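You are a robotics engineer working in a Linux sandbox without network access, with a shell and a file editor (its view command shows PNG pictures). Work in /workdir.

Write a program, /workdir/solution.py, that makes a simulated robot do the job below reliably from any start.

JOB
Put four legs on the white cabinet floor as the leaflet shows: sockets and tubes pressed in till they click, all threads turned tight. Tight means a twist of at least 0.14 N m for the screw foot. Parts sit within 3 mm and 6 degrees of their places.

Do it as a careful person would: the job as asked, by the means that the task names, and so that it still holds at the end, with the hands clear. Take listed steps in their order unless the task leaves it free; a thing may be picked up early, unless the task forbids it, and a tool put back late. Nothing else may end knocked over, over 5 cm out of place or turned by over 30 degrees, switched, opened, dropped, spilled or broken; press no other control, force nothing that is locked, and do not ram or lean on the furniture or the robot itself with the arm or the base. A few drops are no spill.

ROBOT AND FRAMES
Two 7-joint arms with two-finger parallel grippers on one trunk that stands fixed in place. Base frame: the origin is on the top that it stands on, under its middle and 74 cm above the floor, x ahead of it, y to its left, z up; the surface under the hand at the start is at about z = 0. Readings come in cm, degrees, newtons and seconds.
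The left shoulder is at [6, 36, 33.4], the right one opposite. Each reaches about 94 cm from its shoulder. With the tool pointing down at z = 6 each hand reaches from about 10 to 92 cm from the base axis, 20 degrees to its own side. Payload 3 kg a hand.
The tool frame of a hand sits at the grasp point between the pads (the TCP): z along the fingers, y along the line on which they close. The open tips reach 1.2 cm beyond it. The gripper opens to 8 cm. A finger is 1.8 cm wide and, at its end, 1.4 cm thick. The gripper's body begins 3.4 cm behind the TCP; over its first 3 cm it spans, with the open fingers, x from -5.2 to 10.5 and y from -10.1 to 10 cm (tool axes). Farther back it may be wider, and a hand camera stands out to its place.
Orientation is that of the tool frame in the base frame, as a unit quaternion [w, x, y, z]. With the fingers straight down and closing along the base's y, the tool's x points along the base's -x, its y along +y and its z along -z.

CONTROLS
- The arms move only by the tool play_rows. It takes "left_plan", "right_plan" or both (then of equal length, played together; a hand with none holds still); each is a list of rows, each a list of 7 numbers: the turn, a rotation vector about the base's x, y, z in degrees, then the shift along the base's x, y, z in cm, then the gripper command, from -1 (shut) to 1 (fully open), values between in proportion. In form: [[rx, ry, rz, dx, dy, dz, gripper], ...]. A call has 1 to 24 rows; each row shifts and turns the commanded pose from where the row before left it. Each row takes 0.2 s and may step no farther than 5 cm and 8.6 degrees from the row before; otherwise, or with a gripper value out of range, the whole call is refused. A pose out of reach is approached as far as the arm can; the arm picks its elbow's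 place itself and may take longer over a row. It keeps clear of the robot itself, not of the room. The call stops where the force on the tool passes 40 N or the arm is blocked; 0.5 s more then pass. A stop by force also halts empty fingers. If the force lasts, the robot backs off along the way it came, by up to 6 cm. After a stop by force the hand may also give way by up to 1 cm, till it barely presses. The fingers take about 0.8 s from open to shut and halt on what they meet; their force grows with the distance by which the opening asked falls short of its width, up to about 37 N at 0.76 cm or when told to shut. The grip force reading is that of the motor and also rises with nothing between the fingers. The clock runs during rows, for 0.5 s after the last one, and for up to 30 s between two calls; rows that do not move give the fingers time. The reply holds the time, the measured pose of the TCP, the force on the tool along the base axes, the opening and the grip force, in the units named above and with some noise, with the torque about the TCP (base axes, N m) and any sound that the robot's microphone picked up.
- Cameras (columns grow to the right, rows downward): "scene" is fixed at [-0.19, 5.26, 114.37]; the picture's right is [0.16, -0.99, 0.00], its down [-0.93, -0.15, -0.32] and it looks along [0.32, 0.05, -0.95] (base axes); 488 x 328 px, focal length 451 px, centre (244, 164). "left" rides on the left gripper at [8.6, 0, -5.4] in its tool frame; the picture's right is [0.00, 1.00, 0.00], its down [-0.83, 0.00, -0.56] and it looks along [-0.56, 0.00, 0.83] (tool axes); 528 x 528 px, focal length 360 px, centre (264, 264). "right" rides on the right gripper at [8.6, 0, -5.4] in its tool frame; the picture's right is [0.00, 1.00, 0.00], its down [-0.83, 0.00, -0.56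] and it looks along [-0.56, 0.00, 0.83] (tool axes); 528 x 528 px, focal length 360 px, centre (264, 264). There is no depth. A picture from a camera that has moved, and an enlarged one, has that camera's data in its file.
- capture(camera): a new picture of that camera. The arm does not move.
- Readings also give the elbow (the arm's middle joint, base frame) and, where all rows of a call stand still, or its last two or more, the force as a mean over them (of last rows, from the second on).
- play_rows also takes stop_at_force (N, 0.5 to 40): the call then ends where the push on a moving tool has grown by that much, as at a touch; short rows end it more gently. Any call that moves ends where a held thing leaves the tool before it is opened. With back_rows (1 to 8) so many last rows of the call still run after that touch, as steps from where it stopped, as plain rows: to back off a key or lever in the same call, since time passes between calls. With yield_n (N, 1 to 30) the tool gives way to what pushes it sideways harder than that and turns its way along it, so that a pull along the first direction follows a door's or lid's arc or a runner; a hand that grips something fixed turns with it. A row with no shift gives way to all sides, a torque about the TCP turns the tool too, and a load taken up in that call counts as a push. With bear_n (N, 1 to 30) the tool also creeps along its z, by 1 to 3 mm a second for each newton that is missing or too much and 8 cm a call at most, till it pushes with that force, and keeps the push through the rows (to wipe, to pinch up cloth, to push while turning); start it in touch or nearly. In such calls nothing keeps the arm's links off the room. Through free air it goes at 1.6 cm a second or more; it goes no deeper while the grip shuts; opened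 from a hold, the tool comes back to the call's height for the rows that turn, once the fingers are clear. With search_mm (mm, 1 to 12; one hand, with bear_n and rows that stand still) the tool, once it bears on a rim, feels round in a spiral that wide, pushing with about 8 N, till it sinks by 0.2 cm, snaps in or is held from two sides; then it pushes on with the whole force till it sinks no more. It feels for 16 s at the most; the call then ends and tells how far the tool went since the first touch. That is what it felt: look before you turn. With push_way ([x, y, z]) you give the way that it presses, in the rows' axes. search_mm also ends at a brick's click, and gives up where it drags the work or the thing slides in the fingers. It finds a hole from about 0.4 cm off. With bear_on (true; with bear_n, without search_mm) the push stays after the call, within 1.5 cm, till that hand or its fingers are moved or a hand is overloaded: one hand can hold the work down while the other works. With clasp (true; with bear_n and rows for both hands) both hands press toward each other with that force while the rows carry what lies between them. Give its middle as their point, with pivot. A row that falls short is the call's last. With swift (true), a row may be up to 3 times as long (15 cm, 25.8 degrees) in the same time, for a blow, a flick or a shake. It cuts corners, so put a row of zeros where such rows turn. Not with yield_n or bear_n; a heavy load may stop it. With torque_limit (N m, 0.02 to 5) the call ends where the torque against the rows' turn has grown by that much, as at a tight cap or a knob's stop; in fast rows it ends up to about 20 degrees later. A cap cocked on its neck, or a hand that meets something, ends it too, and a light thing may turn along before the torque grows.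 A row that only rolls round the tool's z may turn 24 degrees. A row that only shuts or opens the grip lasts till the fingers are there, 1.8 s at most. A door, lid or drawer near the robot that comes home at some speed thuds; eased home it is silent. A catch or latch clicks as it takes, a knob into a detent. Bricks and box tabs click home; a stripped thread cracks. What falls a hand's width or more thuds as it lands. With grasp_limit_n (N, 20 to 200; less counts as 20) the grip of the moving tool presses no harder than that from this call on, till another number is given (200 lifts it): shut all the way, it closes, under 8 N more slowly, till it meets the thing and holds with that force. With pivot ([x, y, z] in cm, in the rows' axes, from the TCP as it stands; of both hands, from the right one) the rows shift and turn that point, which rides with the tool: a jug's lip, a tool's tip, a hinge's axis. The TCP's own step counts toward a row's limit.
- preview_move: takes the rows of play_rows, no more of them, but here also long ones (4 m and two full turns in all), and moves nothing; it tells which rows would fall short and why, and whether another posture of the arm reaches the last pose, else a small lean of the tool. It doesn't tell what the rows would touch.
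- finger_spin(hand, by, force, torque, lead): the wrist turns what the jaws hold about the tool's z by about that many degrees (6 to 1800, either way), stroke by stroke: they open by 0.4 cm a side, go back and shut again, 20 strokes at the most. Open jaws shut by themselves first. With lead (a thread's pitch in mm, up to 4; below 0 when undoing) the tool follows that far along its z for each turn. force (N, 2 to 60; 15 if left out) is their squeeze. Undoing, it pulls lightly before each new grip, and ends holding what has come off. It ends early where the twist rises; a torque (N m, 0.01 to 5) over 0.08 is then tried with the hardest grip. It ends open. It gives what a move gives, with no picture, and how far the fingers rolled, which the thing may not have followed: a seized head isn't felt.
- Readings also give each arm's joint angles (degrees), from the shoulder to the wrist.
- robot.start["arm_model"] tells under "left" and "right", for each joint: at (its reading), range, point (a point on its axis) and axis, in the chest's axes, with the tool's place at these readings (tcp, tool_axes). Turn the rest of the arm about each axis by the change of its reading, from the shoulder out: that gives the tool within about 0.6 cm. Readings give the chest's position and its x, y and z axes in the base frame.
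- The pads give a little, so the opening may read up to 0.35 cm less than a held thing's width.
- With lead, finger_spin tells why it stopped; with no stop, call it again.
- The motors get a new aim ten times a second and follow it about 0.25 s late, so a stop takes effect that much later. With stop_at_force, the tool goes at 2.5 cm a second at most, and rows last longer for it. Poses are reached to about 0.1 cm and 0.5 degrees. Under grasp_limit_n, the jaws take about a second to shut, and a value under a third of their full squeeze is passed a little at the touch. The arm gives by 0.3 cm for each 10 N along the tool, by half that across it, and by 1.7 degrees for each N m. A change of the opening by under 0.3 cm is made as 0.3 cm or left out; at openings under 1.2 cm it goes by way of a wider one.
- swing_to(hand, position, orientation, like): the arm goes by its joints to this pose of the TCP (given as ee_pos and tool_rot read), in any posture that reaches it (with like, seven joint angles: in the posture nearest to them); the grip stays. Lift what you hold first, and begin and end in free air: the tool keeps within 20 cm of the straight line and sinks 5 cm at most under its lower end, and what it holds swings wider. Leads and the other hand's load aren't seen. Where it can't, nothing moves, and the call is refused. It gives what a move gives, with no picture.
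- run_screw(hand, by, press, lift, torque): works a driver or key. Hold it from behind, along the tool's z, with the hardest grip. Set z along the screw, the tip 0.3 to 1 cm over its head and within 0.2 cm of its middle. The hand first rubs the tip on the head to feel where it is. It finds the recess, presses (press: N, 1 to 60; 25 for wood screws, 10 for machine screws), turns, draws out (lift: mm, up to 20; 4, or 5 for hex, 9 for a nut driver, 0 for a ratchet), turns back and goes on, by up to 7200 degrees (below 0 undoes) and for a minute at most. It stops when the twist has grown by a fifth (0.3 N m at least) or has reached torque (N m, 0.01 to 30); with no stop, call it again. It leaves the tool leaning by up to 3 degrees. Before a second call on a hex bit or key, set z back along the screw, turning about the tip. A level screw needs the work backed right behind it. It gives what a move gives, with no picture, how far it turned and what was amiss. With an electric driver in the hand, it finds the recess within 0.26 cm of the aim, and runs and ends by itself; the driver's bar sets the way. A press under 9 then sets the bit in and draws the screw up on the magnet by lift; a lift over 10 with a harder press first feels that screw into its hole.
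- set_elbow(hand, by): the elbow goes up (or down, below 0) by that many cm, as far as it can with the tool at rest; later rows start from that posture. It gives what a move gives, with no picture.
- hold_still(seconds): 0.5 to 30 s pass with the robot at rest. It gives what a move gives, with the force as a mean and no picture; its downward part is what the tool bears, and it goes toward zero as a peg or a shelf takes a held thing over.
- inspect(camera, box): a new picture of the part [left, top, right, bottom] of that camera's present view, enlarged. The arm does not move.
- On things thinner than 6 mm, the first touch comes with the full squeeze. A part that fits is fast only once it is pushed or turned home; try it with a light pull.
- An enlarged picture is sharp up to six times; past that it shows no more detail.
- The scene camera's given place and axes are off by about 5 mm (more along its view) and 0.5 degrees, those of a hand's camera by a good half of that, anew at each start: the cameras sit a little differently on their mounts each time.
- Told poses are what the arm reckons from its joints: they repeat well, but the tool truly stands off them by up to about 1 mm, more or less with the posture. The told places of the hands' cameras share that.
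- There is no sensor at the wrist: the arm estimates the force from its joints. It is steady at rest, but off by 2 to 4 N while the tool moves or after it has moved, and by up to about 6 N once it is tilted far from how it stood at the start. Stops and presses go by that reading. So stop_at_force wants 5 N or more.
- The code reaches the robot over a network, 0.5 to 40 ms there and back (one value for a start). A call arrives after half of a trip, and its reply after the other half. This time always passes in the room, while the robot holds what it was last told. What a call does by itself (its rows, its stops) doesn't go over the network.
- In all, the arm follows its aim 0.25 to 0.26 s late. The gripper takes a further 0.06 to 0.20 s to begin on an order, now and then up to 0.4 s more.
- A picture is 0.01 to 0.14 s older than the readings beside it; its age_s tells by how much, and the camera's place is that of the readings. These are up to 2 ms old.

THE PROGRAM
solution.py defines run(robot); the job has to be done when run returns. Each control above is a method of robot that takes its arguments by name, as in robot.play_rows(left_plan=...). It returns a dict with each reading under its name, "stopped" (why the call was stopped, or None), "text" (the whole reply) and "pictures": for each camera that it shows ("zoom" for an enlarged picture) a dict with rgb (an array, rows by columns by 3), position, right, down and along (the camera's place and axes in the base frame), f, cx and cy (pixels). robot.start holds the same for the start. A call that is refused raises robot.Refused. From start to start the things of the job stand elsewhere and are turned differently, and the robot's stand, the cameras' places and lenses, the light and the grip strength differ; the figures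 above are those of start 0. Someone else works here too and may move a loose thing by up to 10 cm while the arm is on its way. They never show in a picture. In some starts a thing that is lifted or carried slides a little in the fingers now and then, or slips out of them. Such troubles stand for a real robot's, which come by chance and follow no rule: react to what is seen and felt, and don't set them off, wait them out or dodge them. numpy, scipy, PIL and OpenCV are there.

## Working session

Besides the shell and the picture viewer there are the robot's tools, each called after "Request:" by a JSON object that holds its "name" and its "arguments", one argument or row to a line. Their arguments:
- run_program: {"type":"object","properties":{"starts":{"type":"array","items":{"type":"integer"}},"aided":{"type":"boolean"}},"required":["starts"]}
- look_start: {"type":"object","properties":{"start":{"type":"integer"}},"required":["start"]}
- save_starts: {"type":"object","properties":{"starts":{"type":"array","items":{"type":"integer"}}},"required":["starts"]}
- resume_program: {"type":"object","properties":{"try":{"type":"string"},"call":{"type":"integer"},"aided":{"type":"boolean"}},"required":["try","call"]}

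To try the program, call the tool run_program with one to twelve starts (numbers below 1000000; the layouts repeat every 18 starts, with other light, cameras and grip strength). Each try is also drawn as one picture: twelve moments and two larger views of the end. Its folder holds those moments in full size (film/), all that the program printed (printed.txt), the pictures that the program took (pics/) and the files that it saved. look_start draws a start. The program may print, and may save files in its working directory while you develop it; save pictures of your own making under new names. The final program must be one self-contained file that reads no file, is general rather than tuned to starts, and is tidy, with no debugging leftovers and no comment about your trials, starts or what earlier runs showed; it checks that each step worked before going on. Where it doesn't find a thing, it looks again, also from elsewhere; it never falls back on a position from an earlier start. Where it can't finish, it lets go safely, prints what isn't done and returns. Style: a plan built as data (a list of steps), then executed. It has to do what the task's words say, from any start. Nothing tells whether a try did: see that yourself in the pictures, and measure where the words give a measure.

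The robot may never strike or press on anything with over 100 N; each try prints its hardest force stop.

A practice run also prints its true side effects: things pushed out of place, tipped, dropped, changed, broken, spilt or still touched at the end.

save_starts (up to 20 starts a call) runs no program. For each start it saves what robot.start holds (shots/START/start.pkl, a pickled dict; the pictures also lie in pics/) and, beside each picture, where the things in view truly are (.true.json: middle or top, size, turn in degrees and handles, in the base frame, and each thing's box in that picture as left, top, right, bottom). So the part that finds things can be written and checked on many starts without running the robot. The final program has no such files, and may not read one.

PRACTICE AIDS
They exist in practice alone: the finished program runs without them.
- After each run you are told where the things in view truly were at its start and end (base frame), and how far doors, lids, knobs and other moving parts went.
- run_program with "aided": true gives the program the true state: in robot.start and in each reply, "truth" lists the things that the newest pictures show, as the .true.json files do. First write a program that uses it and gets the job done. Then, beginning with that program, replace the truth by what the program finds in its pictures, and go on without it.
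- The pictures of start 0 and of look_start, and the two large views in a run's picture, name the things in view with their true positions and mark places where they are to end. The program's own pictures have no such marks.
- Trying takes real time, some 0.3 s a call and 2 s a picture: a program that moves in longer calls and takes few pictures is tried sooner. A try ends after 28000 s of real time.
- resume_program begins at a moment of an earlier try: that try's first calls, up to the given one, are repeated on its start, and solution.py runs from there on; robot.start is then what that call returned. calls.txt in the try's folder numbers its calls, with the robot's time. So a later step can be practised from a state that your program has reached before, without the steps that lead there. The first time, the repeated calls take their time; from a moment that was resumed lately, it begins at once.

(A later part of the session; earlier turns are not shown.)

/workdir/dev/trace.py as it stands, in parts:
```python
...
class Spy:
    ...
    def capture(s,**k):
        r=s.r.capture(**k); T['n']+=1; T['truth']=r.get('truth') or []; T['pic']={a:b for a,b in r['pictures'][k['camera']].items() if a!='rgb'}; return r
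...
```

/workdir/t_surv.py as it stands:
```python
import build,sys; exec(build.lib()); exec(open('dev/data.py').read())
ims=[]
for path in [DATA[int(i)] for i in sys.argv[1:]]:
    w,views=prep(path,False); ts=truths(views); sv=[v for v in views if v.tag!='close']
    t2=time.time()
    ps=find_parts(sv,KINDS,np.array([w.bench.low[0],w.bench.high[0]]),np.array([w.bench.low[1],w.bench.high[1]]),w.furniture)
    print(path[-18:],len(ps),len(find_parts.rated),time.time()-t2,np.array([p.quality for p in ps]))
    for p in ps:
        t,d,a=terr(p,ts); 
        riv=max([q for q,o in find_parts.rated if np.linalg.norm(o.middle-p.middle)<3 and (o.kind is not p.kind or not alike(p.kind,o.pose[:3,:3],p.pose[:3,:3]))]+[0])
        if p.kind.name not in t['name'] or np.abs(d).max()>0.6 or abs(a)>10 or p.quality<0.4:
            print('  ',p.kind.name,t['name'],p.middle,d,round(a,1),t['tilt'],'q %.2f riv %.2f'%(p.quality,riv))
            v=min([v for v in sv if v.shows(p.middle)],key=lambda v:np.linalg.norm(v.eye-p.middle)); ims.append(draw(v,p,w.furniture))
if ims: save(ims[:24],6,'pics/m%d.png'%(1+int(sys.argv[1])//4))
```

View /workdir/pics/m1.png

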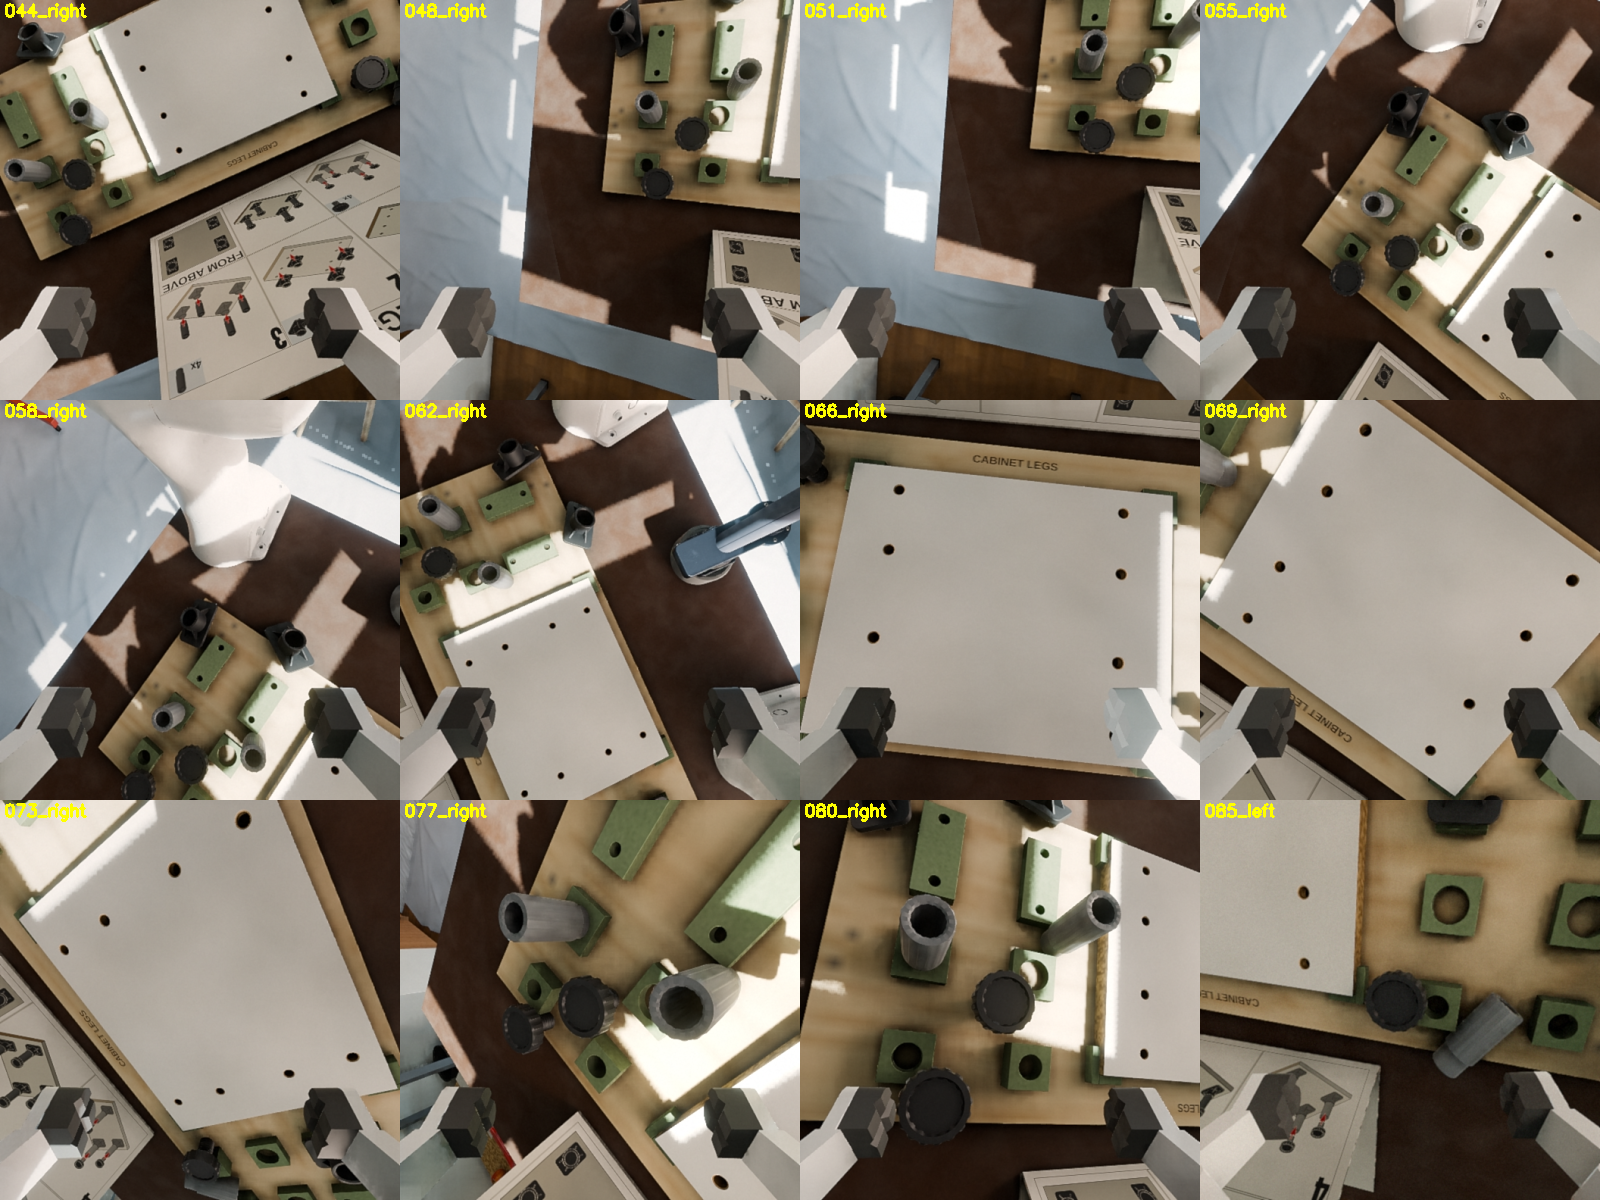

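```bash
cd /workdir && cut -c1-200 runs/053_start274/log.txt | sed -n 1,215p
```

```text
  75.8   calibrate -> (array([33.67, 12.06,  3.3 ]), 160, np.float64(0.49)) (0.2s cpu)
  75.8   note_parts -> views [1, 2, 3, 4, 5, 6, 7, 8, 9, 10, 11, 12, 13, 14, 15, 16, 17, 18]
            socket [29.55 56.08  2.8 ] t24 q0.92
            tube [ 37.94 -22.92   5.47] t1 q0.90
            socket [ 17.54 -14.04   2.8 ] t25 q0.85
            socket [27.98 36.54  3.77] t3 q0.83
            socket [ 23.49 -29.28   3.4 ] t27 q0.82
            tube [38.79 53.2   3.41] t95 q0.74
            tube [49.12 40.26  3.38] t90 q0.70
            foot [49.35 53.94  3.81] t8 q0.66
            foot [ 49.54 -20.62   3.91] t3 q0.60
            foot [46.13 33.31  3.87] t1 q0.51
            foot [ 41.43 -16.05   3.74] t4 q0.37 (7.8s cpu)
 102.1   note_parts -> views [1, 2, 3, 4, 5, 6, 7, 8, 9, 10, 11, 12, 13, 14, 15, 16, 17, 18, 19, 20, 21, 22]
            socket [29.55 56.08  2.8 ] t24 q0.92
            socket [ 17.54 -14.04   2.8 ] t25 q0.85
            socket [ 23.49 -29.28   3.4 ] t27 q0.82
            tube [ 37.95 -22.92   5.62] t0 q0.81
            socket [27.97 36.53  3.83] t2 q0.76
            tube [38.8 53.2  3.4] t95 q0.75
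            tube [49.04 40.25  3.24] t92 q0.73
            foot [49.37 54.03  3.79] t11 q0.66
            foot [ 49.69 -20.62   3.75] t2 q0.63
            foot [46.09 33.33  3.78] t4 q0.55
            foot [ 41.63 -16.16   3.68] t2 q0.42 (7.5s cpu)
 102.1   survey 
 171.8    FLOOR  q [0.83 0.83 0.83] xy 0.03 z 0.07 at [33.68 12.04  3.34] tilt 0.1 legs [41.18  0.54  3.33] [41.19 23.54  3.32] [26.19 23.55  3.36] [26.18  0.55  3.36]
 171.8    note_parts -> views [23, 24, 25, 26, 27, 28, 29, 30, 31, 32, 33, 34, 35, 36, 37, 38, 39, 40]
            tube [ 37.95 -22.92   5.5 ] t1 q0.95
            socket [29.56 56.03  2.87] t24 q0.93
            socket [ 17.52 -14.03   2.74] t25 q0.80
            socket [ 23.51 -29.27   3.43] t27 q0.79
            socket [27.97 36.52  3.83] t3 q0.79
            tube [38.79 53.22  3.39] t95 q0.76
            tube [49.09 40.27  3.28] t92 q0.71
            foot [ 49.58 -20.49   3.75] t4 q0.67
            foot [49.37 53.92  3.84] t8 q0.65
            foot [46.08 33.33  3.85] t1 q0.55
            foot [ 41.44 -16.04   3.75] t4 q0.36 (7.2s cpu)
 197.5    note_parts -> views [23, 24, 25, 26, 27, 28, 29, 30, 31, 32, 33, 34, 35, 36, 37, 38, 39, 40, 41, 42, 43, 44]
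            socket [29.56 56.03  2.87] t24 q0.93
            tube [ 37.94 -22.92   5.6 ] t0 q0.87
            socket [ 17.52 -14.03   2.75] t25 q0.80
            socket [ 23.51 -29.27   3.44] t27 q0.79
            tube [38.79 53.22  3.39] t95 q0.76
            socket [27.96 36.52  3.81] t3 q0.73
            tube [49.03 40.26  3.21] t92 q0.73
            foot [49.37 53.93  3.84] t8 q0.65
            foot [ 49.64 -20.57   3.73] t1 q0.63
            foot [46.11 33.33  3.75] t4 q0.58
            foot [ 41.55 -16.08   3.69] t1 q0.44 (7.7s cpu)
 269.9    FLOOR  q [0.84 0.84 0.56] xy 0.03 z 0.10 at [33.69 12.06  3.36] tilt 0.2 legs [41.18  0.55  3.35] [41.21 23.55  3.32] [26.21 23.57  3.36] [26.18  0.57  3.39]
 269.9    note_parts -> views [45, 46, 47, 48, 49, 50, 51, 52, 53, 54, 55, 56, 57, 58, 59, 60, 61, 62]
            socket [29.58 56.02  2.92] t24 q0.96
            tube [ 37.92 -22.93   5.54] t0 q0.84
            socket [ 17.48 -14.07   2.7 ] t26 q0.81
            socket [ 23.47 -29.36   3.31] t26 q0.80
            socket [27.97 36.53  3.9 ] t3 q0.74
            tube [38.78 53.19  3.43] t93 q0.71
            tube [49.06 40.25  3.35] t90 q0.70
            foot [ 49.53 -20.73   3.88] t6 q0.61
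            foot [49.31 54.18  3.86] t15 q0.59
            foot [46.08 33.35  3.9 ] t2 q0.53
            foot [ 41.51 -16.15   3.69] t3 q0.42 (6.7s cpu)
 296.1    note_parts -> views [45, 46, 47, 48, 49, 50, 51, 52, 53, 54, 55, 56, 57, 58, 59, 60, 61, 62, 63, 64, 65, 66]
            socket [29.58 56.02  2.92] t24 q0.96
            tube [ 37.93 -22.92   5.62] t0 q0.83
            socket [ 17.48 -14.07   2.7 ] t26 q0.81
            socket [ 23.47 -29.37   3.31] t26 q0.80
            tube [49.02 40.25  3.25] t92 q0.75
            socket [27.95 36.51  3.84] t3 q0.73
            tube [38.78 53.19  3.43] t93 q0.71
            foot [ 49.61 -20.59   3.83] t2 q0.59
            foot [49.3  54.18  3.92] t16 q0.58
            foot [46.11 33.35  3.82] t4 q0.53
            foot [ 41.57 -16.12   3.75] t2 q0.41 (7.0s cpu)
 370.4    FLOOR  q [0.84 0.84 0.57] xy 0.03 z 0.08 at [33.68 12.05  3.35] tilt 0.1 legs [41.17  0.54  3.34] [41.19 23.54  3.34] [26.19 23.56  3.37] [26.17  0.56  3.37]
 370.4    note_parts -> views [67, 68, 69, 70, 71, 72, 73, 74, 75, 76, 77, 78, 79, 80, 81, 82, 83, 84]
            tube [ 37.92 -22.9    5.47] t0 q0.88
            socket [ 17.53 -14.04   2.77] t25 q0.88
            socket [29.56 56.03  2.85] t25 q0.86
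            socket [ 23.5  -29.26   3.46] t27 q0.81
            socket [27.96 36.48  3.93] t3 q0.75
            tube [38.8  53.16  3.28] t93 q0.74
            tube [49.06 40.22  3.27] t93 q0.70
            foot [ 49.6  -20.64   3.79] t3 q0.62
            foot [49.6  54.06  3.74] t14 q0.59
            foot [46.01 33.24  3.95] t1 q0.42
            foot [ 41.43 -16.02   3.69] t4 q0.31 (7.2s cpu)
 396.7    note_parts -> views [67, 68, 69, 70, 71, 72, 73, 74, 75, 76, 77, 78, 79, 80, 81, 82, 83, 84, 85, 86, 87, 88]
            socket [29.56 56.03  2.85] t25 q0.86
            socket [ 17.52 -14.02   2.8 ] t25 q0.84
            tube [ 37.93 -22.91   5.62] t0 q0.81
            socket [ 23.51 -29.26   3.45] t27 q0.81
            tube [48.99 40.22  3.33] t92 q0.78
            tube [38.8  53.16  3.28] t93 q0.74
            socket [27.94 36.48  3.89] t2 q0.72
            foot [ 49.67 -20.61   3.73] t2 q0.64
            foot [49.52 53.92  3.61] t8 q0.59
            foot [46.08 33.3   3.86] t3 q0.58
            foot [ 41.56 -16.09   3.72] t2 q0.37 (7.2s cpu)
 396.7  take_bearings -> (array([ -7.37, -47.96, -46.7 ]), array([77.7 , 71.59,  0.  ])) (84.5s cpu)
 396.7  fit_part ======== socket [  7.5 -11.5   0. ] call 281
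 396.7    next_grasp -> left socket [29.56 56.03  2.85] t25 q0.86 fit c2.1 w3.9 z0.9 s0.0 p-15 slant20 o6.1 (3.9s cpu)
 414.1    recognise -> (np.True_, [89, 90], 'socket [29.47 55.99  2.82] t24 q0.87', 'err [-0.13  0.09  0.02] tilt 23.7/24', 'last 0.93') (0.4s cpu)
 418.8    recognise -> (np.True_, [89, 90, 91], 'socket [29.49 56.01  2.81] t23 q0.89', 'err [-0.11  0.11  0.01] tilt 23.3/24', 'last 0.97') (0.6s cpu)
 418.8   pick_up left socket [29.49 56.01  2.81] t23 q0.89 fit c2.1 w3.9 z1.4 s0.0 p30 slant30 o6.1
 427.2    shut o3.78
 430.5   pick_up -> o3.78 (0.0s cpu)
 435.6     look_at_load -> v92 moved 0.10 hold [-0.71  0.    1.45] axis [ 0.51  0.   -0.86] q1.25 err [ 0.04 -0.03  0.1 ] tilt 0.4/1 (0.1s cpu)
 438.4    look_at_load -> v93 moved 0.02 hold [-0.72  0.    1.46] axis [ 0.51  0.   -0.86] q1.20 err [ 0.07 -0.04  0.02] tilt 0.2/1 (0.1s cpu)
 442.4    . play_r [6] [41.1   0.49  6.93] F [-1.7  0.7 -1. ] o3.78 ['stopped in row 5 (left hand): felt']
 448.4    . play_r [10, 4] [41.2   0.47  6.16] F [-0.7  1.6  2.8] o3.78 ['the left went: [0.11, -0.04, 0.02]', 'stopped in row 3 (left hand): it sank and bears again, or is held from']
 452.1    . play_r [30] [41.11  0.49  6.02] F [-3.4  3.   0.7] o3.78 ['heard: snap', 'stopped in row 12 (left hand): felt']
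 452.1    let go socket [41.23  0.51  4.4 ] t0 q0.89 tool [41.11  0.49  6.02]
 456.5   put_in -> (True, 'socket [41.16  0.56  4.37] t0 q0.89') (0.5s cpu)
 456.5  fit_part ======== socket [ 7.5 11.5  0. ] call 314
 456.5    next_grasp -> left socket [ 17.52 -14.02   2.8 ] t25 q0.84 fit c2.0 w3.9 z1.4 s0.0 p-15 slant13 o6.1 (2.9s cpu)
 466.5    recognise -> (np.True_, [94, 95], 'socket [ 17.55 -14.08   2.83] t24 q0.80', 'err [-0.05 -0.08  0.03] tilt 24.2/24', 'last 0.92') (0.5s cpu)
 472.9    recognise -> (np.True_, [94, 95, 96], 'socket [ 17.59 -14.1    2.8 ] t24 q0.75', 'err [-0.01 -0.1  -0.  ] tilt 23.8/24', 'last 0.74') (0.6s cpu)
 472.9   pick_up left socket [ 17.59 -14.1    2.8 ] t24 q0.75 fit c2.1 w3.9 z1.4 s0.0 p-15 slant12 o6.1
 480.1    shut o3.81
 483.4   pick_up -> o3.81 (0.0s cpu)
 489.9     look_at_load -> v97 moved 0.07 hold [ 0.42 -0.    1.64] axis [-0.26  0.01 -0.97] q0.74 err [-0.05 -0.09 -0.02] tilt 0.6/1 (1.2s cpu)
 493.8    look_at_load -> v98 moved 0.10 hold [ 0.39 -0.    1.64] axis [-0.26 -0.   -0.97] q0.69 err [-0.09 -0.   -0.05] tilt 0.5/0 (1.2s cpu)
 499.1    . play_r [6] [41.25 23.43  6.95] F [-1.1 -2.4  2.4] o3.81 ['stopped in row 6 (left hand): felt']
 501.6    . play_r [10, 4] [41.25 23.43  6.16] F [-1.   0.3  3.7] o3.81 ['the left went: [0.02, 0.01, -0.75]', 'stopped in row 3 (left hand): it sank and bears again, or is held from']
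 505.4    . play_r [30] [41.27 23.41  5.79] F [-2.5 -0.7  1.6] o3.83 ['heard: snap', 'stopped in row 13 (left hand): felt']
 505.4    let go socket [41.23 23.44  4.1 ] t0 q0.75 tool [41.27 23.41  5.79]
 509.9   put_in -> (True, 'socket [41.17 23.56  4.37] t0 q0.75') (2.7s cpu)
 509.9  fit_part ======== socket [-7.5 11.5  0. ] call 345
 509.9    next_grasp -> right socket [27.94 36.48  3.89] t2 q0.72 fit c2.3 w3.9 z1.4 s0.0 p15 slant14 o6.1 (1.6s cpu)
 528.8    recognise -> (np.True_, [99, 100], 'socket [27.96 36.58  3.83] t1 q0.91', 'err [-0.04  0.08  0.03] tilt 0.8/0', 'last 1.02') (0.4s cpu)
 533.5    recognise -> (np.True_, [99, 100, 101], 'socket [27.96 36.58  3.81] t0 q0.99', 'err [-0.04  0.08  0.01] tilt 0.5/0', 'last 1.05') (0.5s cpu)
 533.5   pick_up right socket [27.96 36.58  3.81] t0 q0.99 fit c1.8 w3.9 z1.4 s0.0 p15 slant15 o6.1
 540.1    shut o3.73
 543.5   pick_up -> o3.73 (0.0s cpu)
 546.5     look_at_load -> v102 moved 0.04 hold [-0.35 -0.    1.63] axis [ 0.26  0.   -0.97] q0.94 err [-0.04 -0.02  0.07] tilt 0.2/0 (0.1s cpu)
 549.4    look_at_load -> v103 moved 0.03 hold [-0.33 -0.    1.62] axis [ 0.26  0.   -0.97] q0.95 err [-0.04  0.08  0.05] tilt 0.2/0 (0.1s cpu)
 554.0    . play_r [6] [26.23 23.55  6.14] F [-0.3  0.   2.1] o3.73 ['stopped in row 8 (right hand): felt']
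 557.8    . play_r [30] [26.19 23.49  6.04] F [-0.6 -1.9  3. ] o3.70 ['heard: snap', 'stopped in row 12 (right hand): felt']
 557.8    let go socket [26.1  23.52  4.39] t0 q0.99 tool [26.19 23.49  6.04]
 562.0   put_in -> (True, 'socket [26.17 23.57  4.37] t0 q0.99') (0.4s cpu)
 562.0  fit_part ======== socket [ -7.5 -11.5   0. ] call 378
 562.0    next_grasp -> left socket [ 23.54 -29.25   3.64] t26 q0.75 fit c3.0 w3.9 z1.4 s-0.0 p45 slant38 o6.1 (0.8s cpu)
 577.3    recognise -> (np.True_, [104, 105], 'socket [ 23.57 -29.31   3.63] t25 q0.89', 'err [-0.03 -0.11  0.13] tilt 25.4/25', 'last 0.87') (0.3s cpu)
 582.1    recognise -> (np.True_, [104, 105, 106], 'socket [ 23.56 -29.28   3.62] t25 q0.85', 'err [-0.04 -0.08  0.12] tilt 25.0/25', 'last 0.81') (0.5s cpu)
 582.1   pick_up left socket [ 23.56 -29.28   3.62] t25 q0.85 fit c3.4 w3.9 z1.4 s-0.0 p-15 slant22 o6.1
 589.7    shut o3.81
 593.0   pick_up -> o3.81 (0.0s cpu)
 598.2     look_at_load -> v107 moved 0.12 hold [0.39 0.   1.73] axis [-0.26 -0.   -0.97] q0.68 err [-0.07 -0.02  0.09] tilt 0.3/1 (1.2s cpu)
 602.0    look_at_load -> v108 moved 0.05 hold [0.41 0.   1.69] axis [-0.26 -0.   -0.97] q0.75 err [-0.11  0.03  0.09] tilt 0.7/1 (1.2s cpu)
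 606.8    . play_r [6] [26.14  0.57  7.13] F [-1.5 -0.8  2.2] o3.81 ['stopped in row 4 (left hand): felt']
 609.6    . play_r [10, 4] [26.2   0.53  6.29] F [-0.6 -0.4  4.9] o3.81 ['the left went: [0.0, -0.06, -0.74]', 'stopped in row 3 (left hand): it sank and bears again, or is held from']
 612.9    . play_r [30] [26.19  0.54  6.13] F [-1.1  1.   3.3] o3.81 ['heard: snap', 'stopped in row 10 (left hand): felt']
 612.9    let go socket [26.15  0.52  4.39] t0 q0.85 tool [26.19  0.54  6.13]
 617.1   put_in -> (True, 'socket [26.16  0.57  4.37] t0 q0.85') (2.6s cpu)
 617.1  fit_part ======== tube [  7.5 -11.5   0. ] call 413
 617.1    next_grasp -> left tube [ 37.93 -22.91   5.62] t0 q0.81 fit c1.0 w3.4 z2.0 s0.0 p0 slant0 o5.6 (2.1s cpu)
 625.4    recognise -> (np.True_, [109, 110], 'tube [ 37.91 -23.13   5.43] t1 q0.85', 'err [-0.09 -0.13 -0.17] tilt 0.7/0', 'last 0.85') (0.2s cpu)
 631.4    recognise -> (np.True_, [109, 110, 111], 'tube [ 37.95 -23.09   5.42] t0 q0.81', 'err [-0.05 -0.09 -0.18] tilt 0.1/0', 'last 0.72') (0.3s cpu)
 631.4   pick_up left tube [ 37.95 -23.09   5.42] t0 q0.81 fit c1.1 w3.4 z2.0 s0.0 p0 slant0 o5.6
 637.8    shut o3.43
 641.1   pick_up -> o3.43 (0.0s cpu)
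 644.2     look_at_load -> v112 moved 0.08 hold [0.03 0.   2.26] axis [ 0.01  0.01 -1.  ] q0.86 err [-0.02 -0.01 -0.04] tilt 0.7/0 (0.3s cpu)
 647.3    look_at_load -> v113 moved 0.02 hold [0.03 0.   2.24] axis [ 0.01  0.   -1.  ] q0.88 err [ 0.03  0.06 -0.02] tilt 0.1/0 (0.4s cpu)
 653.1    . play_r [6] [41.19  0.54 10.63] F [-0.9  0.   1.1] o3.43 ['stopped in row 12 (left hand): felt']
 656.8    . play_r [30] [41.16  0.51 10.51] F [-2.1 -1.3 -0.1] o3.43 ['heard: snap', 'stopped in row 12 (left hand): felt']
 656.8    let go tube [41.2   0.51  8.27] t0 q0.81 tool [41.16  0.51 10.51]
 661.3   put_in -> (True, 'tube [41.16  0.56  8.3 ] t0 q0.81') (0.9s cpu)
 661.3  fit_part ======== tube [ 7.5 11.5  0. ] call 442
 661.3    next_grasp -> left tube [38.84 53.16  3.32] t92 q0.73 fit c7.1 w3.4 z1.0 s0.5 p75 slant23 o5.6 (0.4s cpu)
 668.6    recognise -> (np.True_, [114, 115], 'tube [38.97 53.19  3.17] t90 q0.79', 'err [ 0.07  0.09 -0.03] tilt 89.7/90', 'last 0.72') (0.4s cpu)
 678.0    recognise -> (np.True_, [114, 115, 116], 'tube [38.94 53.15  3.18] t89 q0.73', 'err [ 0.04  0.05 -0.02] tilt 89.5/90', 'last 0.75') (0.5s cpu)
 678.0   pick_up left tube [38.94 53.15  3.18] t89 q0.73 fit c7.1 w3.4 z1.0 s0.5 p75 slant21 o5.6
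 685.1    shut o3.32
 688.4   pick_up -> o3.32 (0.0s cpu)
 694.2     look_at_load -> v117 moved 0.11 hold [-0.95  0.    0.98] axis [ 0.97  0.   -0.25] q0.89 err [ 0.01 -0.07  0.03] tilt 0.5/1 (0.3s cpu)
 697.2    look_at_load -> v118 moved 0.01 hold [-0.97  0.    0.99] axis [ 0.97  0.   -0.25] q0.87 err [-0.03 -0.03  0.  ] tilt 0.4/1 (0.3s cpu)
 699.9    . play_r [6] [40.7  22.96 11.44] F [-4.3  2.2 -1.3] o3.32 ['stopped in row 5 (left hand): felt']
 719.6    . play_r [10, 4] [40.47 22.79  9.6 ] F [ 3.3 10.1  5.4] o3.32 ['the left went: [-0.23, -0.19, -0.05]']
 723.9    . play_r [30] [40.52 22.73  8.48] F [-7.5  6.4 29.9] o3.32 ['heard: snap']
 723.9    SHORT push_in left [ 0.06  0.11 -0.58] [100.  34. -46. 151. -70.  55. -12.]
 723.9    let go tube [41.03 23.24  7.3 ] t0 q0.73 tool [40.52 22.73  8.48]
 728.8    SHORT draw_back left [0.05 0.21 0.72] [104.  28. -40. 150. -60.  62. -15.]
 728.8   put_in -> (True, 'tube [41.17 23.56  8.3 ] t0 q0.73') (0.9s cpu)
 728.8  fit_part ======== tube [-7.5 11.5  0. ] call 472
 728.8    next_grasp -> left tube [49.1  40.27  3.23] t88 q0.75 ASIDE c7.9 w3.0 z-3.2 s0.0 p-75 slant20 o4.0 (0.9s cpu)
 737.7    recognise -> (np.True_, [119, 120], 'tube [49.11 40.23  3.22] t88 q0.76', 'err [0.01 0.03 0.02] tilt 88.2/90', 'last 0.84') (0.4s cpu)
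 744.2    recognise -> (np.True_, [119, 120, 121], 'tube [49.06 40.25  3.2 ] t89 q0.76', 'err [-0.04  0.05  0.  ] tilt 88.8/90', 'last 0.82') (0.8s cpu)
 744.2   pick_up left tube [49.06 40.25  3.2 ] t89 q0.76 ASIDE c7.1 w3.0 z-3.2 s0.0 p90 slant1 o4.0
 751.0    shut o2.83
 754.4   pick_up -> o2.83 (0.0s cpu)
 754.4   lay_aside 
 757.4     look_at_load -> v122 moved 0.08 hold [3.25 0.   0.34] axis [1.   0.01 0.  ] q0.84 err [-0.01 -0.    0.07] tilt 90.0/91 (0.4s cpu)
 762.6    . play_r [5] [63.06 43.8   2.06] F [-0.3 -0.5 -0.7] o2.83 ['stopped in row 9 (left hand): felt']
 762.6    let go tube [63.03 47.05  1.75] t90 q0.76 tool [63.06 43.8   2.06]
 766.8   lay_aside ->  (0.5s cpu)
 766.8    next_grasp -> left tube [63.03 47.05  1.72] t90 q0.76 fit c3.2 w3.4 z1.0 s0.0 p75 slant15 o5.6 (0.4s cpu)
 773.5    recognise -> (np.True_, [123, 124], 'tube [63.06 47.12  1.67] t90 q0.61', 'err [-0.04  0.02 -0.03] tilt 89.7/90', 'last 0.71') (0.2s cpu)
 779.2    recognise -> (np.True_, [123, 124, 125], 'tube [63.08 47.12  1.68] t89 q0.72', 'err [-0.02  0.02 -0.02] tilt 89.4/90', 'last 0.89') (0.3s cpu)
 779.2   pick_up left tube [63.08 47.12  1.68] t89 q0.72 fit c3.4 w3.4 z1.0 s0.0 p75 slant14 o5.6
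 786.2    shut o3.24
 789.5   pick_up -> o3.24 (0.0s cpu)
 796.1     look_at_load -> v126 moved 0.04 hold [-0.97  0.    0.55] axis [ 0.97  0.   -0.25] q0.91 err [ 0.05 -0.02 -0.  ] tilt 0.6/1 (0.1s cpu)
 798.9    look_at_load -> v127 moved 0.02 hold [-0.96  0.    0.55] axis [ 0.97  0.   -0.25] q0.90 err [ 0.06 -0.04  0.  ] tilt 0.3/0 (0.4s cpu)
 802.3    . play_r [6] [26.27 23.3  11.2 ] F [-2.5  1.4 -8.8] o3.24 ['stopped in row 5 (left hand): felt']
 808.2    . play_r [10, 4] [26.34 23.06  9.56] F [-4.   2.3  3.4] o3.24 ['the left went: [0.07, -0.17, -1.56]', 'stopped in row 3 (left hand): it sank and bears again, or is held from']
 811.1    . play_r [30] [26.33 23.17  9.41] F [-3.3  1.7  1.5] o3.24 ['heard: snap', 'stopped in row 8 (left hand): felt']
 811.1    let go tube [26.26 23.45  8.34] t0 q0.72 tool [26.33 23.17  9.41]
 815.8   put_in -> (True, 'tube [26.17 23.57  8.3 ] t0 q0.72') (1.1s cpu)
 815.8  fit_part ======== tube [ -7.5 -11.5   0. ] call 526
 815.8     SETBACK in next_grasp : no tube was found view 127 call 526
 815.8  survey 
 877.1   FLOOR  q [1.32 1.32 0.56] xy 0.06 z 0.04 at [33.67 12.02  3.33] tilt 0.1 legs [41.15  0.5   3.32] [41.19 23.5   3.32] [26.19 23.53  3.34] [26.15  0.53  3.33]
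```

```bash
cd /workdir && cat dev/replay.py; cat t_surv2.py | head -60; cat t_tube.py | head -50; cat t_all.sh
```

```text
import build,sys,pickle,glob,time,json; exec(build.lib()); exec(open('/workdir/dev/data.py').read())
class Run:
    def __init__(s,name):
        s.path=sorted(glob.glob('/workdir/runs/*'+name))[-1]; s.d=pickle.load(open(s.path+'/trace.pkl','rb')); s.views=s.d['views']
        s.pics=[f for f in sorted(glob.glob(s.path+'/pics/*.png'),key=lambda f:int(f.split('/')[-1].split('_')[0])) if not f.split('/')[-1].startswith('000_')][-len(s.views):]
    def space(s,k):
        st=s.views[k]['state']; r=Stub(); r.start=s.d['start']; w=Workspace(r); S=lambda v:v and Solid(*v)
        w.floor=st['floor']; w.bench=S(st['bench']); w.screen=S(st['screen']); w.furniture=[S(v) for v in st['furniture']]; w.leaflet=[S(v) for v in st['leaflet']]; w.misses=list(st['misses'])
        w.parts=[Part([q for q in KINDS if q.name==n][0],P.copy(),f,q) for n,P,f,q in st['parts']]
        for a,e in zip(w.arms,st['arms']):
            for key in('joints','tool','opening','camera_error','white','hold','grip'): setattr(a,key,e[key])
            a.load=None if e['load'] is None else w.parts[e['load']]
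        for a,e in zip(w.arms,st['arms']): a.gripped=e.get('gripped',e['hold'])
        return w
    def view(s,k,w=None,like=None):
        own=s.space(k); e=s.views[k]; a=own.arms[e['arm']=='right']; p=dict(e['pic']); p['rgb']=np.asarray(Image.open(s.pics[k]).convert('RGB'))
        v=View(p,a,own.other(a)); v.k=k; v.e=e; w=w or own; v.arm=w.arms[e['arm']=='right']
        if v.arm.white is not None: v.rate_pixels(w.floor,w.bench,w.leaflet)
        return w,v
    def truth(s,k,p):
        ts=[t for t in s.views[k]['truth'] if t['name'].endswith(p.kind.name)]
        return min(ts,key=lambda t:np.linalg.norm(p.middle-t['centre'])) if ts else None
def overlay(v,p,occ=(),crop=(84,168,444,528),z=1.4):
    im=255*np.clip(v.rgb/255,0,1)**0.6; M=np.array([[z,0,-z*crop[0]],[0,z,-z*crop[1]]]); im=cv2.warpAffine(im,M,(int(z*(crop[2]-crop[0])),int(z*(crop[3]-crop[1]))),flags=cv2.INTER_CUBIC)
    o=Outline(p,v,list(occ))
    for q,out in zip(v.project(place_points(p.pose,o.points))*z+M[:,2],o.outer): cv2.circle(im,tuple(np.round(q*8).astype(int)),10,(255,0,0) if out else (0,255,255),-1,shift=3)
    cv2.putText(im,'v%d'%v.k,(4,16),0,0.6,(255,255,0),2)
    return im
"""t_surv2.py half variants.. : first surveys of recorded runs, against the truth"""
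exec(open('dev/replay.py').read())
def carve3(views, grid):
    lowest = np.ones((3,) + grid.shape[:-1], np.float32)
    count = np.zeros(grid.shape[:-1], np.float32)
    for view in views:
        pixels = view.project(grid)
        telling = sample(view.telling, pixels)
        rating = sample(view.filling, pixels) + 1 - telling
        lowest = np.minimum(lowest, [rating, np.maximum(rating, lowest[0]), np.maximum(rating, lowest[1])])
        count += telling
    surely = np.where(count > 4.5, MANY(lowest), np.where(count > 2.5, lowest[:2].mean(0), lowest[0]))
    return np.minimum(surely, np.clip(count - 0.9, -0.3, 1))
V={'old':lambda l:l[:2].mean(0),'m3':lambda l:l.mean(0),'m23':lambda l:l[1:].mean(0)}
runs=[p.split('/')[-1] for p in sorted(glob.glob('/workdir/runs/0[23][1247]_*')) if p.split('/')[-1][:3] in('027','031','032')]
if sys.argv[1] in '01': runs=runs[int(sys.argv[1])::2]
else: runs=sys.argv[1].split(',')
own=carve
for name in runs:
    r=Run(name); n=next(k for k,v in enumerate(r.views) if v['state']['parts']); w=r.space(n); vs=[r.view(k,w)[1] for k in range(1,n)]
    ts=truths(vs); out=name
    for var in sys.argv[2:]:
        if var=='own': carve=own
        else: carve=carve3; MANY=V[var]
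        t0=time.time(); xs,ys,_=np.transpose([w.bench.low,w.bench.high]); ps=find_parts(vs,KINDS,xs,ys,w.furniture)
        ok=lambda p,t:p.kind.name in t['name'] and np.linalg.norm(p.middle-t['centre'])<1.2 and abs(tilt_of(p.pose)-t['tilt'])<20
        miss=[(t['name'][-4:],t['centre'],t['tilt']) for t in ts if not any(ok(p,t) for p in ps)]
        false=[(p.kind.name,p.middle.round(1).tolist(),round(tilt_of(p.pose)),round(float(p.quality),2)) for p in ps if not any(ok(p,t) for t in ts)]
        out+=' | %s %d %.0fs %s %s'%(var,len(ps),time.time()-t0,miss or '',false or '')
    print(out,flush=True)
import glob,re,sys,collections
kind=sys.argv[1]; n=0; C=collections.Counter(); out=[]
for f in sorted(glob.glob('runs/0[34]*/log.txt')):
    name=f.split('/')[1]
    if not 38<=int(name[:3])<48: continue
    log=open(f).read().splitlines()
    for i,l in enumerate(log):
        if re.search(r'pick_up (left|right) '+kind,l) and ' fit ' in l:
            seg=[]
            for x in log[i+1:i+25]:
                seg.append(x)
                if 'put_in ->' in x or 'SETBACK' in x: break
            s='\n'.join(seg)
            if 'play_r [6]' not in s: continue
            g=re.search(r'z(-?[\d.]+) s(-?[\d.]+) p(-?\d+)',l).groups(); went=re.findall(r'went: (\[.*?\])',s)
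            after=s[s.index('play_r [6]'):]; looks=re.findall(r'look_at_load -> (SLID )?v\d+ moved ([\d.]+).*?tilt ([\d.]+/\d+)',after)
            ok='(True' in s; C[(g[0],'n')]+=1; C[(g[0],'search')]+=bool(went); C[(g[0],'ok')]+=ok
            if looks and (float(looks[0][1])>0.25 or len(looks)>1 or int(looks[0][2].split('/')[1])>2): out.append((name,l.split()[0],g,went,looks[:2],ok))
for z in sorted({k[0] for k in C},key=float): print(z,C[z,'n'],'search',C[z,'search'],'click at once',C[z,'ok'])
for o in out: print(o)
export OMP_NUM_THREADS=1 OPENBLAS_NUM_THREADS=1
python t_close.py 0 1 2 3 > a.txt & python t_close.py 4 5 6 7 > b.txt; wait; cat a.txt b.txt | grep -E 'BAD|NONE|Err'; cat a.txt b.txt | python -c "
import sys,re
import numpy as np
R={}
for l in sys.stdin:
    m=re.match(r'\s+(\w+) .*\] \[(.*)\] (\S+) (\d+) q (\S+) riv (\S+)',l)
    if m: R.setdefault(m[1],[]).append([*map(float,m[2].split()),float(m[3]),float(m[5]),float(m[5])-float(m[6])])
np.set_printoptions(precision=2,suppress=True)
for k,a in R.items(): a=np.array(a); print(k,a.mean(0),a.std(0),a.min(0))
"
python t_surv.py 0 1 2 3 > a2.txt & python t_surv.py 4 5 6 7 > b2.txt; wait; cat a2.txt b2.txt
```

```bash
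cd /workdir && cut -c1-200 runs/053_start274/log.txt | sed -n 215,262p; cat > solution.py <<'E'
import pickle
def run(robot):
    print(robot.start['text'])
    pickle.dump({k:v for k,v in robot.start.items() if k!='pictures'},open('st.pkl','wb'))
    robot.capture(camera='scene'); robot.capture(camera='left'); robot.capture(camera='right')
E
```

```text
 877.1   FLOOR  q [1.32 1.32 0.56] xy 0.06 z 0.04 at [33.67 12.02  3.33] tilt 0.1 legs [41.15  0.5   3.32] [41.19 23.5   3.32] [26.19 23.53  3.34] [26.15  0.53  3.33]
 877.1   note_parts -> views [128, 129, 130, 131, 132, 133, 134, 135, 136, 137, 138, 139, 140, 141, 142, 143, 144, 145]
            foot [49.27 53.94  3.88] t8 q0.66
            foot [ 49.58 -20.67   3.78] t3 q0.62
            foot [46.19 33.27  3.8 ] t2 q0.61
            tube [37.16 -8.08  3.24] t89 q0.55
            foot [ 41.46 -16.16   3.69] t2 q0.37 (5.7s cpu)
 877.1  fit_part ======== tube [ -7.5 -11.5   0. ] call 581
 877.1    next_grasp -> right tube [37.16 -8.08  3.24] t89 q0.55 ASIDE c9.2 w3.0 z-3.2 s0.5 p-90 slant15 o4.0 (1.3s cpu)
 901.9    recognise -> (np.True_, [146, 147], 'tube [37.19 -8.05  3.19] t90 q0.46', 'err [-0.01  0.05 -0.01] tilt 90.5/90', 'last 0.32') (0.4s cpu)
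 909.7    recognise -> (np.True_, [146, 147, 148], 'tube [37.19 -8.05  3.26] t91 q0.51', 'err [-0.01  0.05  0.06] tilt 91.4/90', 'last 0.61') (0.8s cpu)
 909.7   pick_up right tube [37.19 -8.05  3.26] t91 q0.51 ASIDE c9.0 w3.0 z-3.2 s0.5 p-90 slant15 o4.0
 917.4    shut o2.81
 920.8   pick_up -> o2.81 (0.0s cpu)
 920.8   lay_aside 
 924.7     look_at_load -> v149 moved 0.06 hold [-3.17  0.    0.84] axis [-1. -0. -0.] q0.84 err [ 0.   -0.02  0.02] tilt 89.9/89 (0.3s cpu)
 929.8    . play_r [5] [ 55.45 -34.23   2.57] F [ 0.3 -0.7  0.4] o2.81 ['stopped in row 9 (right hand): felt']
 929.8    let go tube [ 57.03 -36.98   1.73] t90 q0.51 tool [ 55.45 -34.23   2.57]
 934.0   lay_aside ->  (0.5s cpu)
 934.0    next_grasp -> right tube [ 57.03 -36.98   1.72] t90 q0.51 fit c3.4 w3.4 z2.0 s0.0 p-45 slant45 o5.6 (0.4s cpu)
 939.9    recognise -> (np.True_, [150, 151], 'tube [ 56.57 -37.13   1.7 ] t91 q0.78', 'err [-0.03  0.07 -0.  ] tilt 90.5/90', 'last 0.88') (0.3s cpu)
 944.6    recognise -> (np.True_, [150, 151, 152], 'tube [ 56.61 -37.16   1.72] t91 q0.79', 'err [0.01 0.04 0.02] tilt 90.8/90', 'last 0.87') (0.4s cpu)
 944.6   pick_up right tube [ 56.61 -37.16   1.72] t91 q0.79 fit c3.4 w3.4 z2.0 s0.0 p-45 slant46 o5.6
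 951.4    shut o3.40
 954.7   pick_up -> o3.40 (0.0s cpu)
 961.5     look_at_load -> v153 moved 0.09 hold [1.37 0.   1.65] axis [-0.71  0.   -0.71] q0.66 err [-0.01  0.02 -0.02] tilt 0.1/1 (0.3s cpu)
 964.6    look_at_load -> v154 moved 0.02 hold [1.35 0.   1.65] axis [-0.71  0.   -0.71] q0.71 err [-0.03 -0.    0.01] tilt 0.0/1 (0.3s cpu)
 968.8    . play_r [6] [26.38  0.46 12.34] F [ 0.6 -0.4  2.4] o3.40 ['stopped in row 5 (right hand): felt']
 981.9    . play_r [10, 4] [26.25  0.53 10.58] F [0.7 0.2 5.5] o3.40 ['the right went: [-0.12, 0.08, -1.75]', 'stopped in row 3 (right hand): it sank and bears again, or is held fro']
 985.0    . play_r [30] [26.3   0.48 10.46] F [ 1.5 -4.2  3.2] o3.40 ['heard: snap', 'stopped in row 9 (right hand): felt']
 985.0    let go tube [26.11  0.58  8.34] t0 q0.79 tool [26.3   0.48 10.46]
 989.7   put_in -> (True, 'tube [26.16  0.57  8.3 ] t0 q0.79') (1.2s cpu)
 989.7  fit_part ======== foot [  7.5 -11.5   0. ] call 637
 989.7    next_grasp -> right foot [ 49.58 -20.67   3.78] t3 q0.62 fit c0.8 w5.1 z1.5 s0.0 p-15 slant16 o7.3 (3.2s cpu)
 999.6    recognise -> (np.True_, [155, 156], 'foot [ 49.63 -20.56   3.7 ] t1 q0.58', 'err [-0.07  0.04 -0.1 ] tilt 0.8/0', 'last 0.66') (0.4s cpu)
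1005.3    recognise -> (np.True_, [155, 156, 157], 'foot [ 49.64 -20.56   3.68] t1 q0.64', 'err [-0.06  0.04 -0.12] tilt 1.1/0', 'last 0.68') (0.6s cpu)
1005.3   pick_up right foot [ 49.64 -20.56   3.68] t1 q0.64 fit c0.7 w5.1 z1.5 s0.0 p0 slant1 o7.3
1012.6    shut o5.18
1016.0   pick_up -> o5.18 (0.0s cpu)
1019.2     look_at_load -> v158 moved 0.11 hold [0.02 0.   1.71] axis [ 0.  0. -1.] q0.83 err [-0.05 -0.06 -0.03] tilt 0.5/1 (0.4s cpu)
1022.5    look_at_load -> v159 moved 0.03 hold [0.03 0.   1.69] axis [ 0. -0. -1.] q0.81 err [-0.02 -0.06 -0.02] tilt 0.4/1 (0.4s cpu)
1025.2    . play_r [6] [41.13  0.54 16.06] F [ 1.3 -2.4  1.1] o5.18 ['stopped in row 5 (right hand): felt']
1043.5    . play_r [10, 4] [41.17  0.41 14.52] F [0.  9.8 5.2] o5.18 ['the right went: [0.02, -0.08, -0.04]']
1045.5    . play_r [9] [41.16  0.41 14.51] F [ 0.5 -1.   0. ] o5.18 ['stopped in row 4 (right hand): felt']
1046.6    look_at_load -> v160 moved 0.13 hold [-0.08  0.    1.74] axis [ 0. -0. -1.] q0.84 err [-0.11 -0.13 -0.13] tilt 0.3/0 (0.4s cpu)
1046.6    let go foot [41.09  0.37 12.77] t0 q0.64 tool [41.16  0.41 14.51]
1051.3   put_in -> (False, 'foot [41.16  0.56 12.92] t0 q0.64') (1.4s cpu)
1051.3   screw_tight 
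```

Request:
{"name": "resume_program", "arguments": {
  "try": "052_start274",
  "call": 286,
  "aided": true
}}

```text
start 274: the program ran to its end; ended at 421 s after 3 calls; force stops 1, the hardest at 41 N; side effects: none; picture: runs/054_start274/film.png
truly, at the start (base frame, cm): leg socket middle [28.0, 36.5, 3.8], turned -90.0 degrees; leg socket middle [29.6, 55.9, 2.8], turned -114.0 degrees; leg socket middle [17.6, -14.0, 2.8], turned 144.0 degrees; leg socket middle [23.6, -29.2, 3.5], turned 103.0 degrees; leg tube middle [49.1, 40.2, 3.2], turned -124.0 degrees; leg tube middle [38.9, 53.1, 3.2], turned -117.0 degrees; leg tube middle [33.9, -10.2, 5.6], turned 151.0 degrees; leg tube middle [38.0, -23.0, 5.6], turned -90.0 degrees; screw foot middle [46.1, 33.2, 3.8], turned -98.0 degrees; screw foot middle [49.4, 53.6, 3.8], turned -40.0 degrees; screw foot middle [41.6, -16.2, 3.8], turned 140.0 degrees; screw foot middle [49.7, -20.6, 3.8], turned 88.0 degrees; leg leaflet middle [65.7, 10.2, 13.3], turned -89.0 degrees; cabinet floor middle [33.7, 12.0, 2.4], turned -90.0 degrees; leg kit board middle [35.5, 12.0, 1.8], turned -90.0 degrees
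truly, at the end (base frame, cm): leg socket middle [28.0, 36.5, 3.8], turned -90.0 degrees; leg socket middle [17.6, -14.0, 2.8], turned 144.0 degrees; leg socket middle [23.6, -29.2, 3.5], turned 103.0 degrees; leg tube middle [38.0, -23.0, 5.6], turned -90.0 degrees; screw foot middle [46.1, 33.2, 3.8], turned -98.0 degrees; screw foot middle [41.6, -16.2, 3.8], turned 140.0 degrees; screw foot middle [49.7, -20.6, 3.8], turned 88.0 degrees; cabinet floor middle [33.7, 12.0, 2.4], turned -90.0 degrees; leg kit board middle [35.5, 12.0, 1.8], turned -90.0 degrees; leg leaflet middle [65.7, 10.2, 13.3], turned -89.0 degrees
time: 420.4
left_ee_pos: [25.67, -10.55, 11.31]
left_tool_rot: [-0.437, 0.002, 0.897, -0.061]
left_ft_force: [-1.3, -0.2, 3.2]
left_wrist_torque: [0.08, -0.21, -0.05]
left_opening: 7.99
left_grasp_force: 0.0
left_joint angles: [5.6, 41.9, 49.7, 119.7, 16.5, 59.6, 42.5]
left_elbow: [30.3, 27.3, 53.4]
right_ee_pos: [48.97, -35.84, 70.75]
right_tool_rot: [0.277, 0.0, 0.961, -0.001]
right_ft_force: [0.2, -0.7, -0.4]
right_wrist_torque: [-0.11, -0.1, 0.05]
right_opening: 7.99
right_grasp_force: 0.0
right_joint angles: [0.4, -32.1, 0.0, 105.2, -0.3, 74.9, 0.4]
right_elbow: [-3.81, -36.09, 64.61]
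chest position: [-0.01, 0.01, 33.41]
chest axes: [[1.0, 0.0001, 0.0], [-0.0001, 1.0, 0.0], [0.0, 0.0, 1.0]]
stops so far: 1, the hardest at 41 N
stopped (left hand): the force on the tool passed its limit at 41 N (the readings are from after the stop); the commanded pose is now the measured one
```

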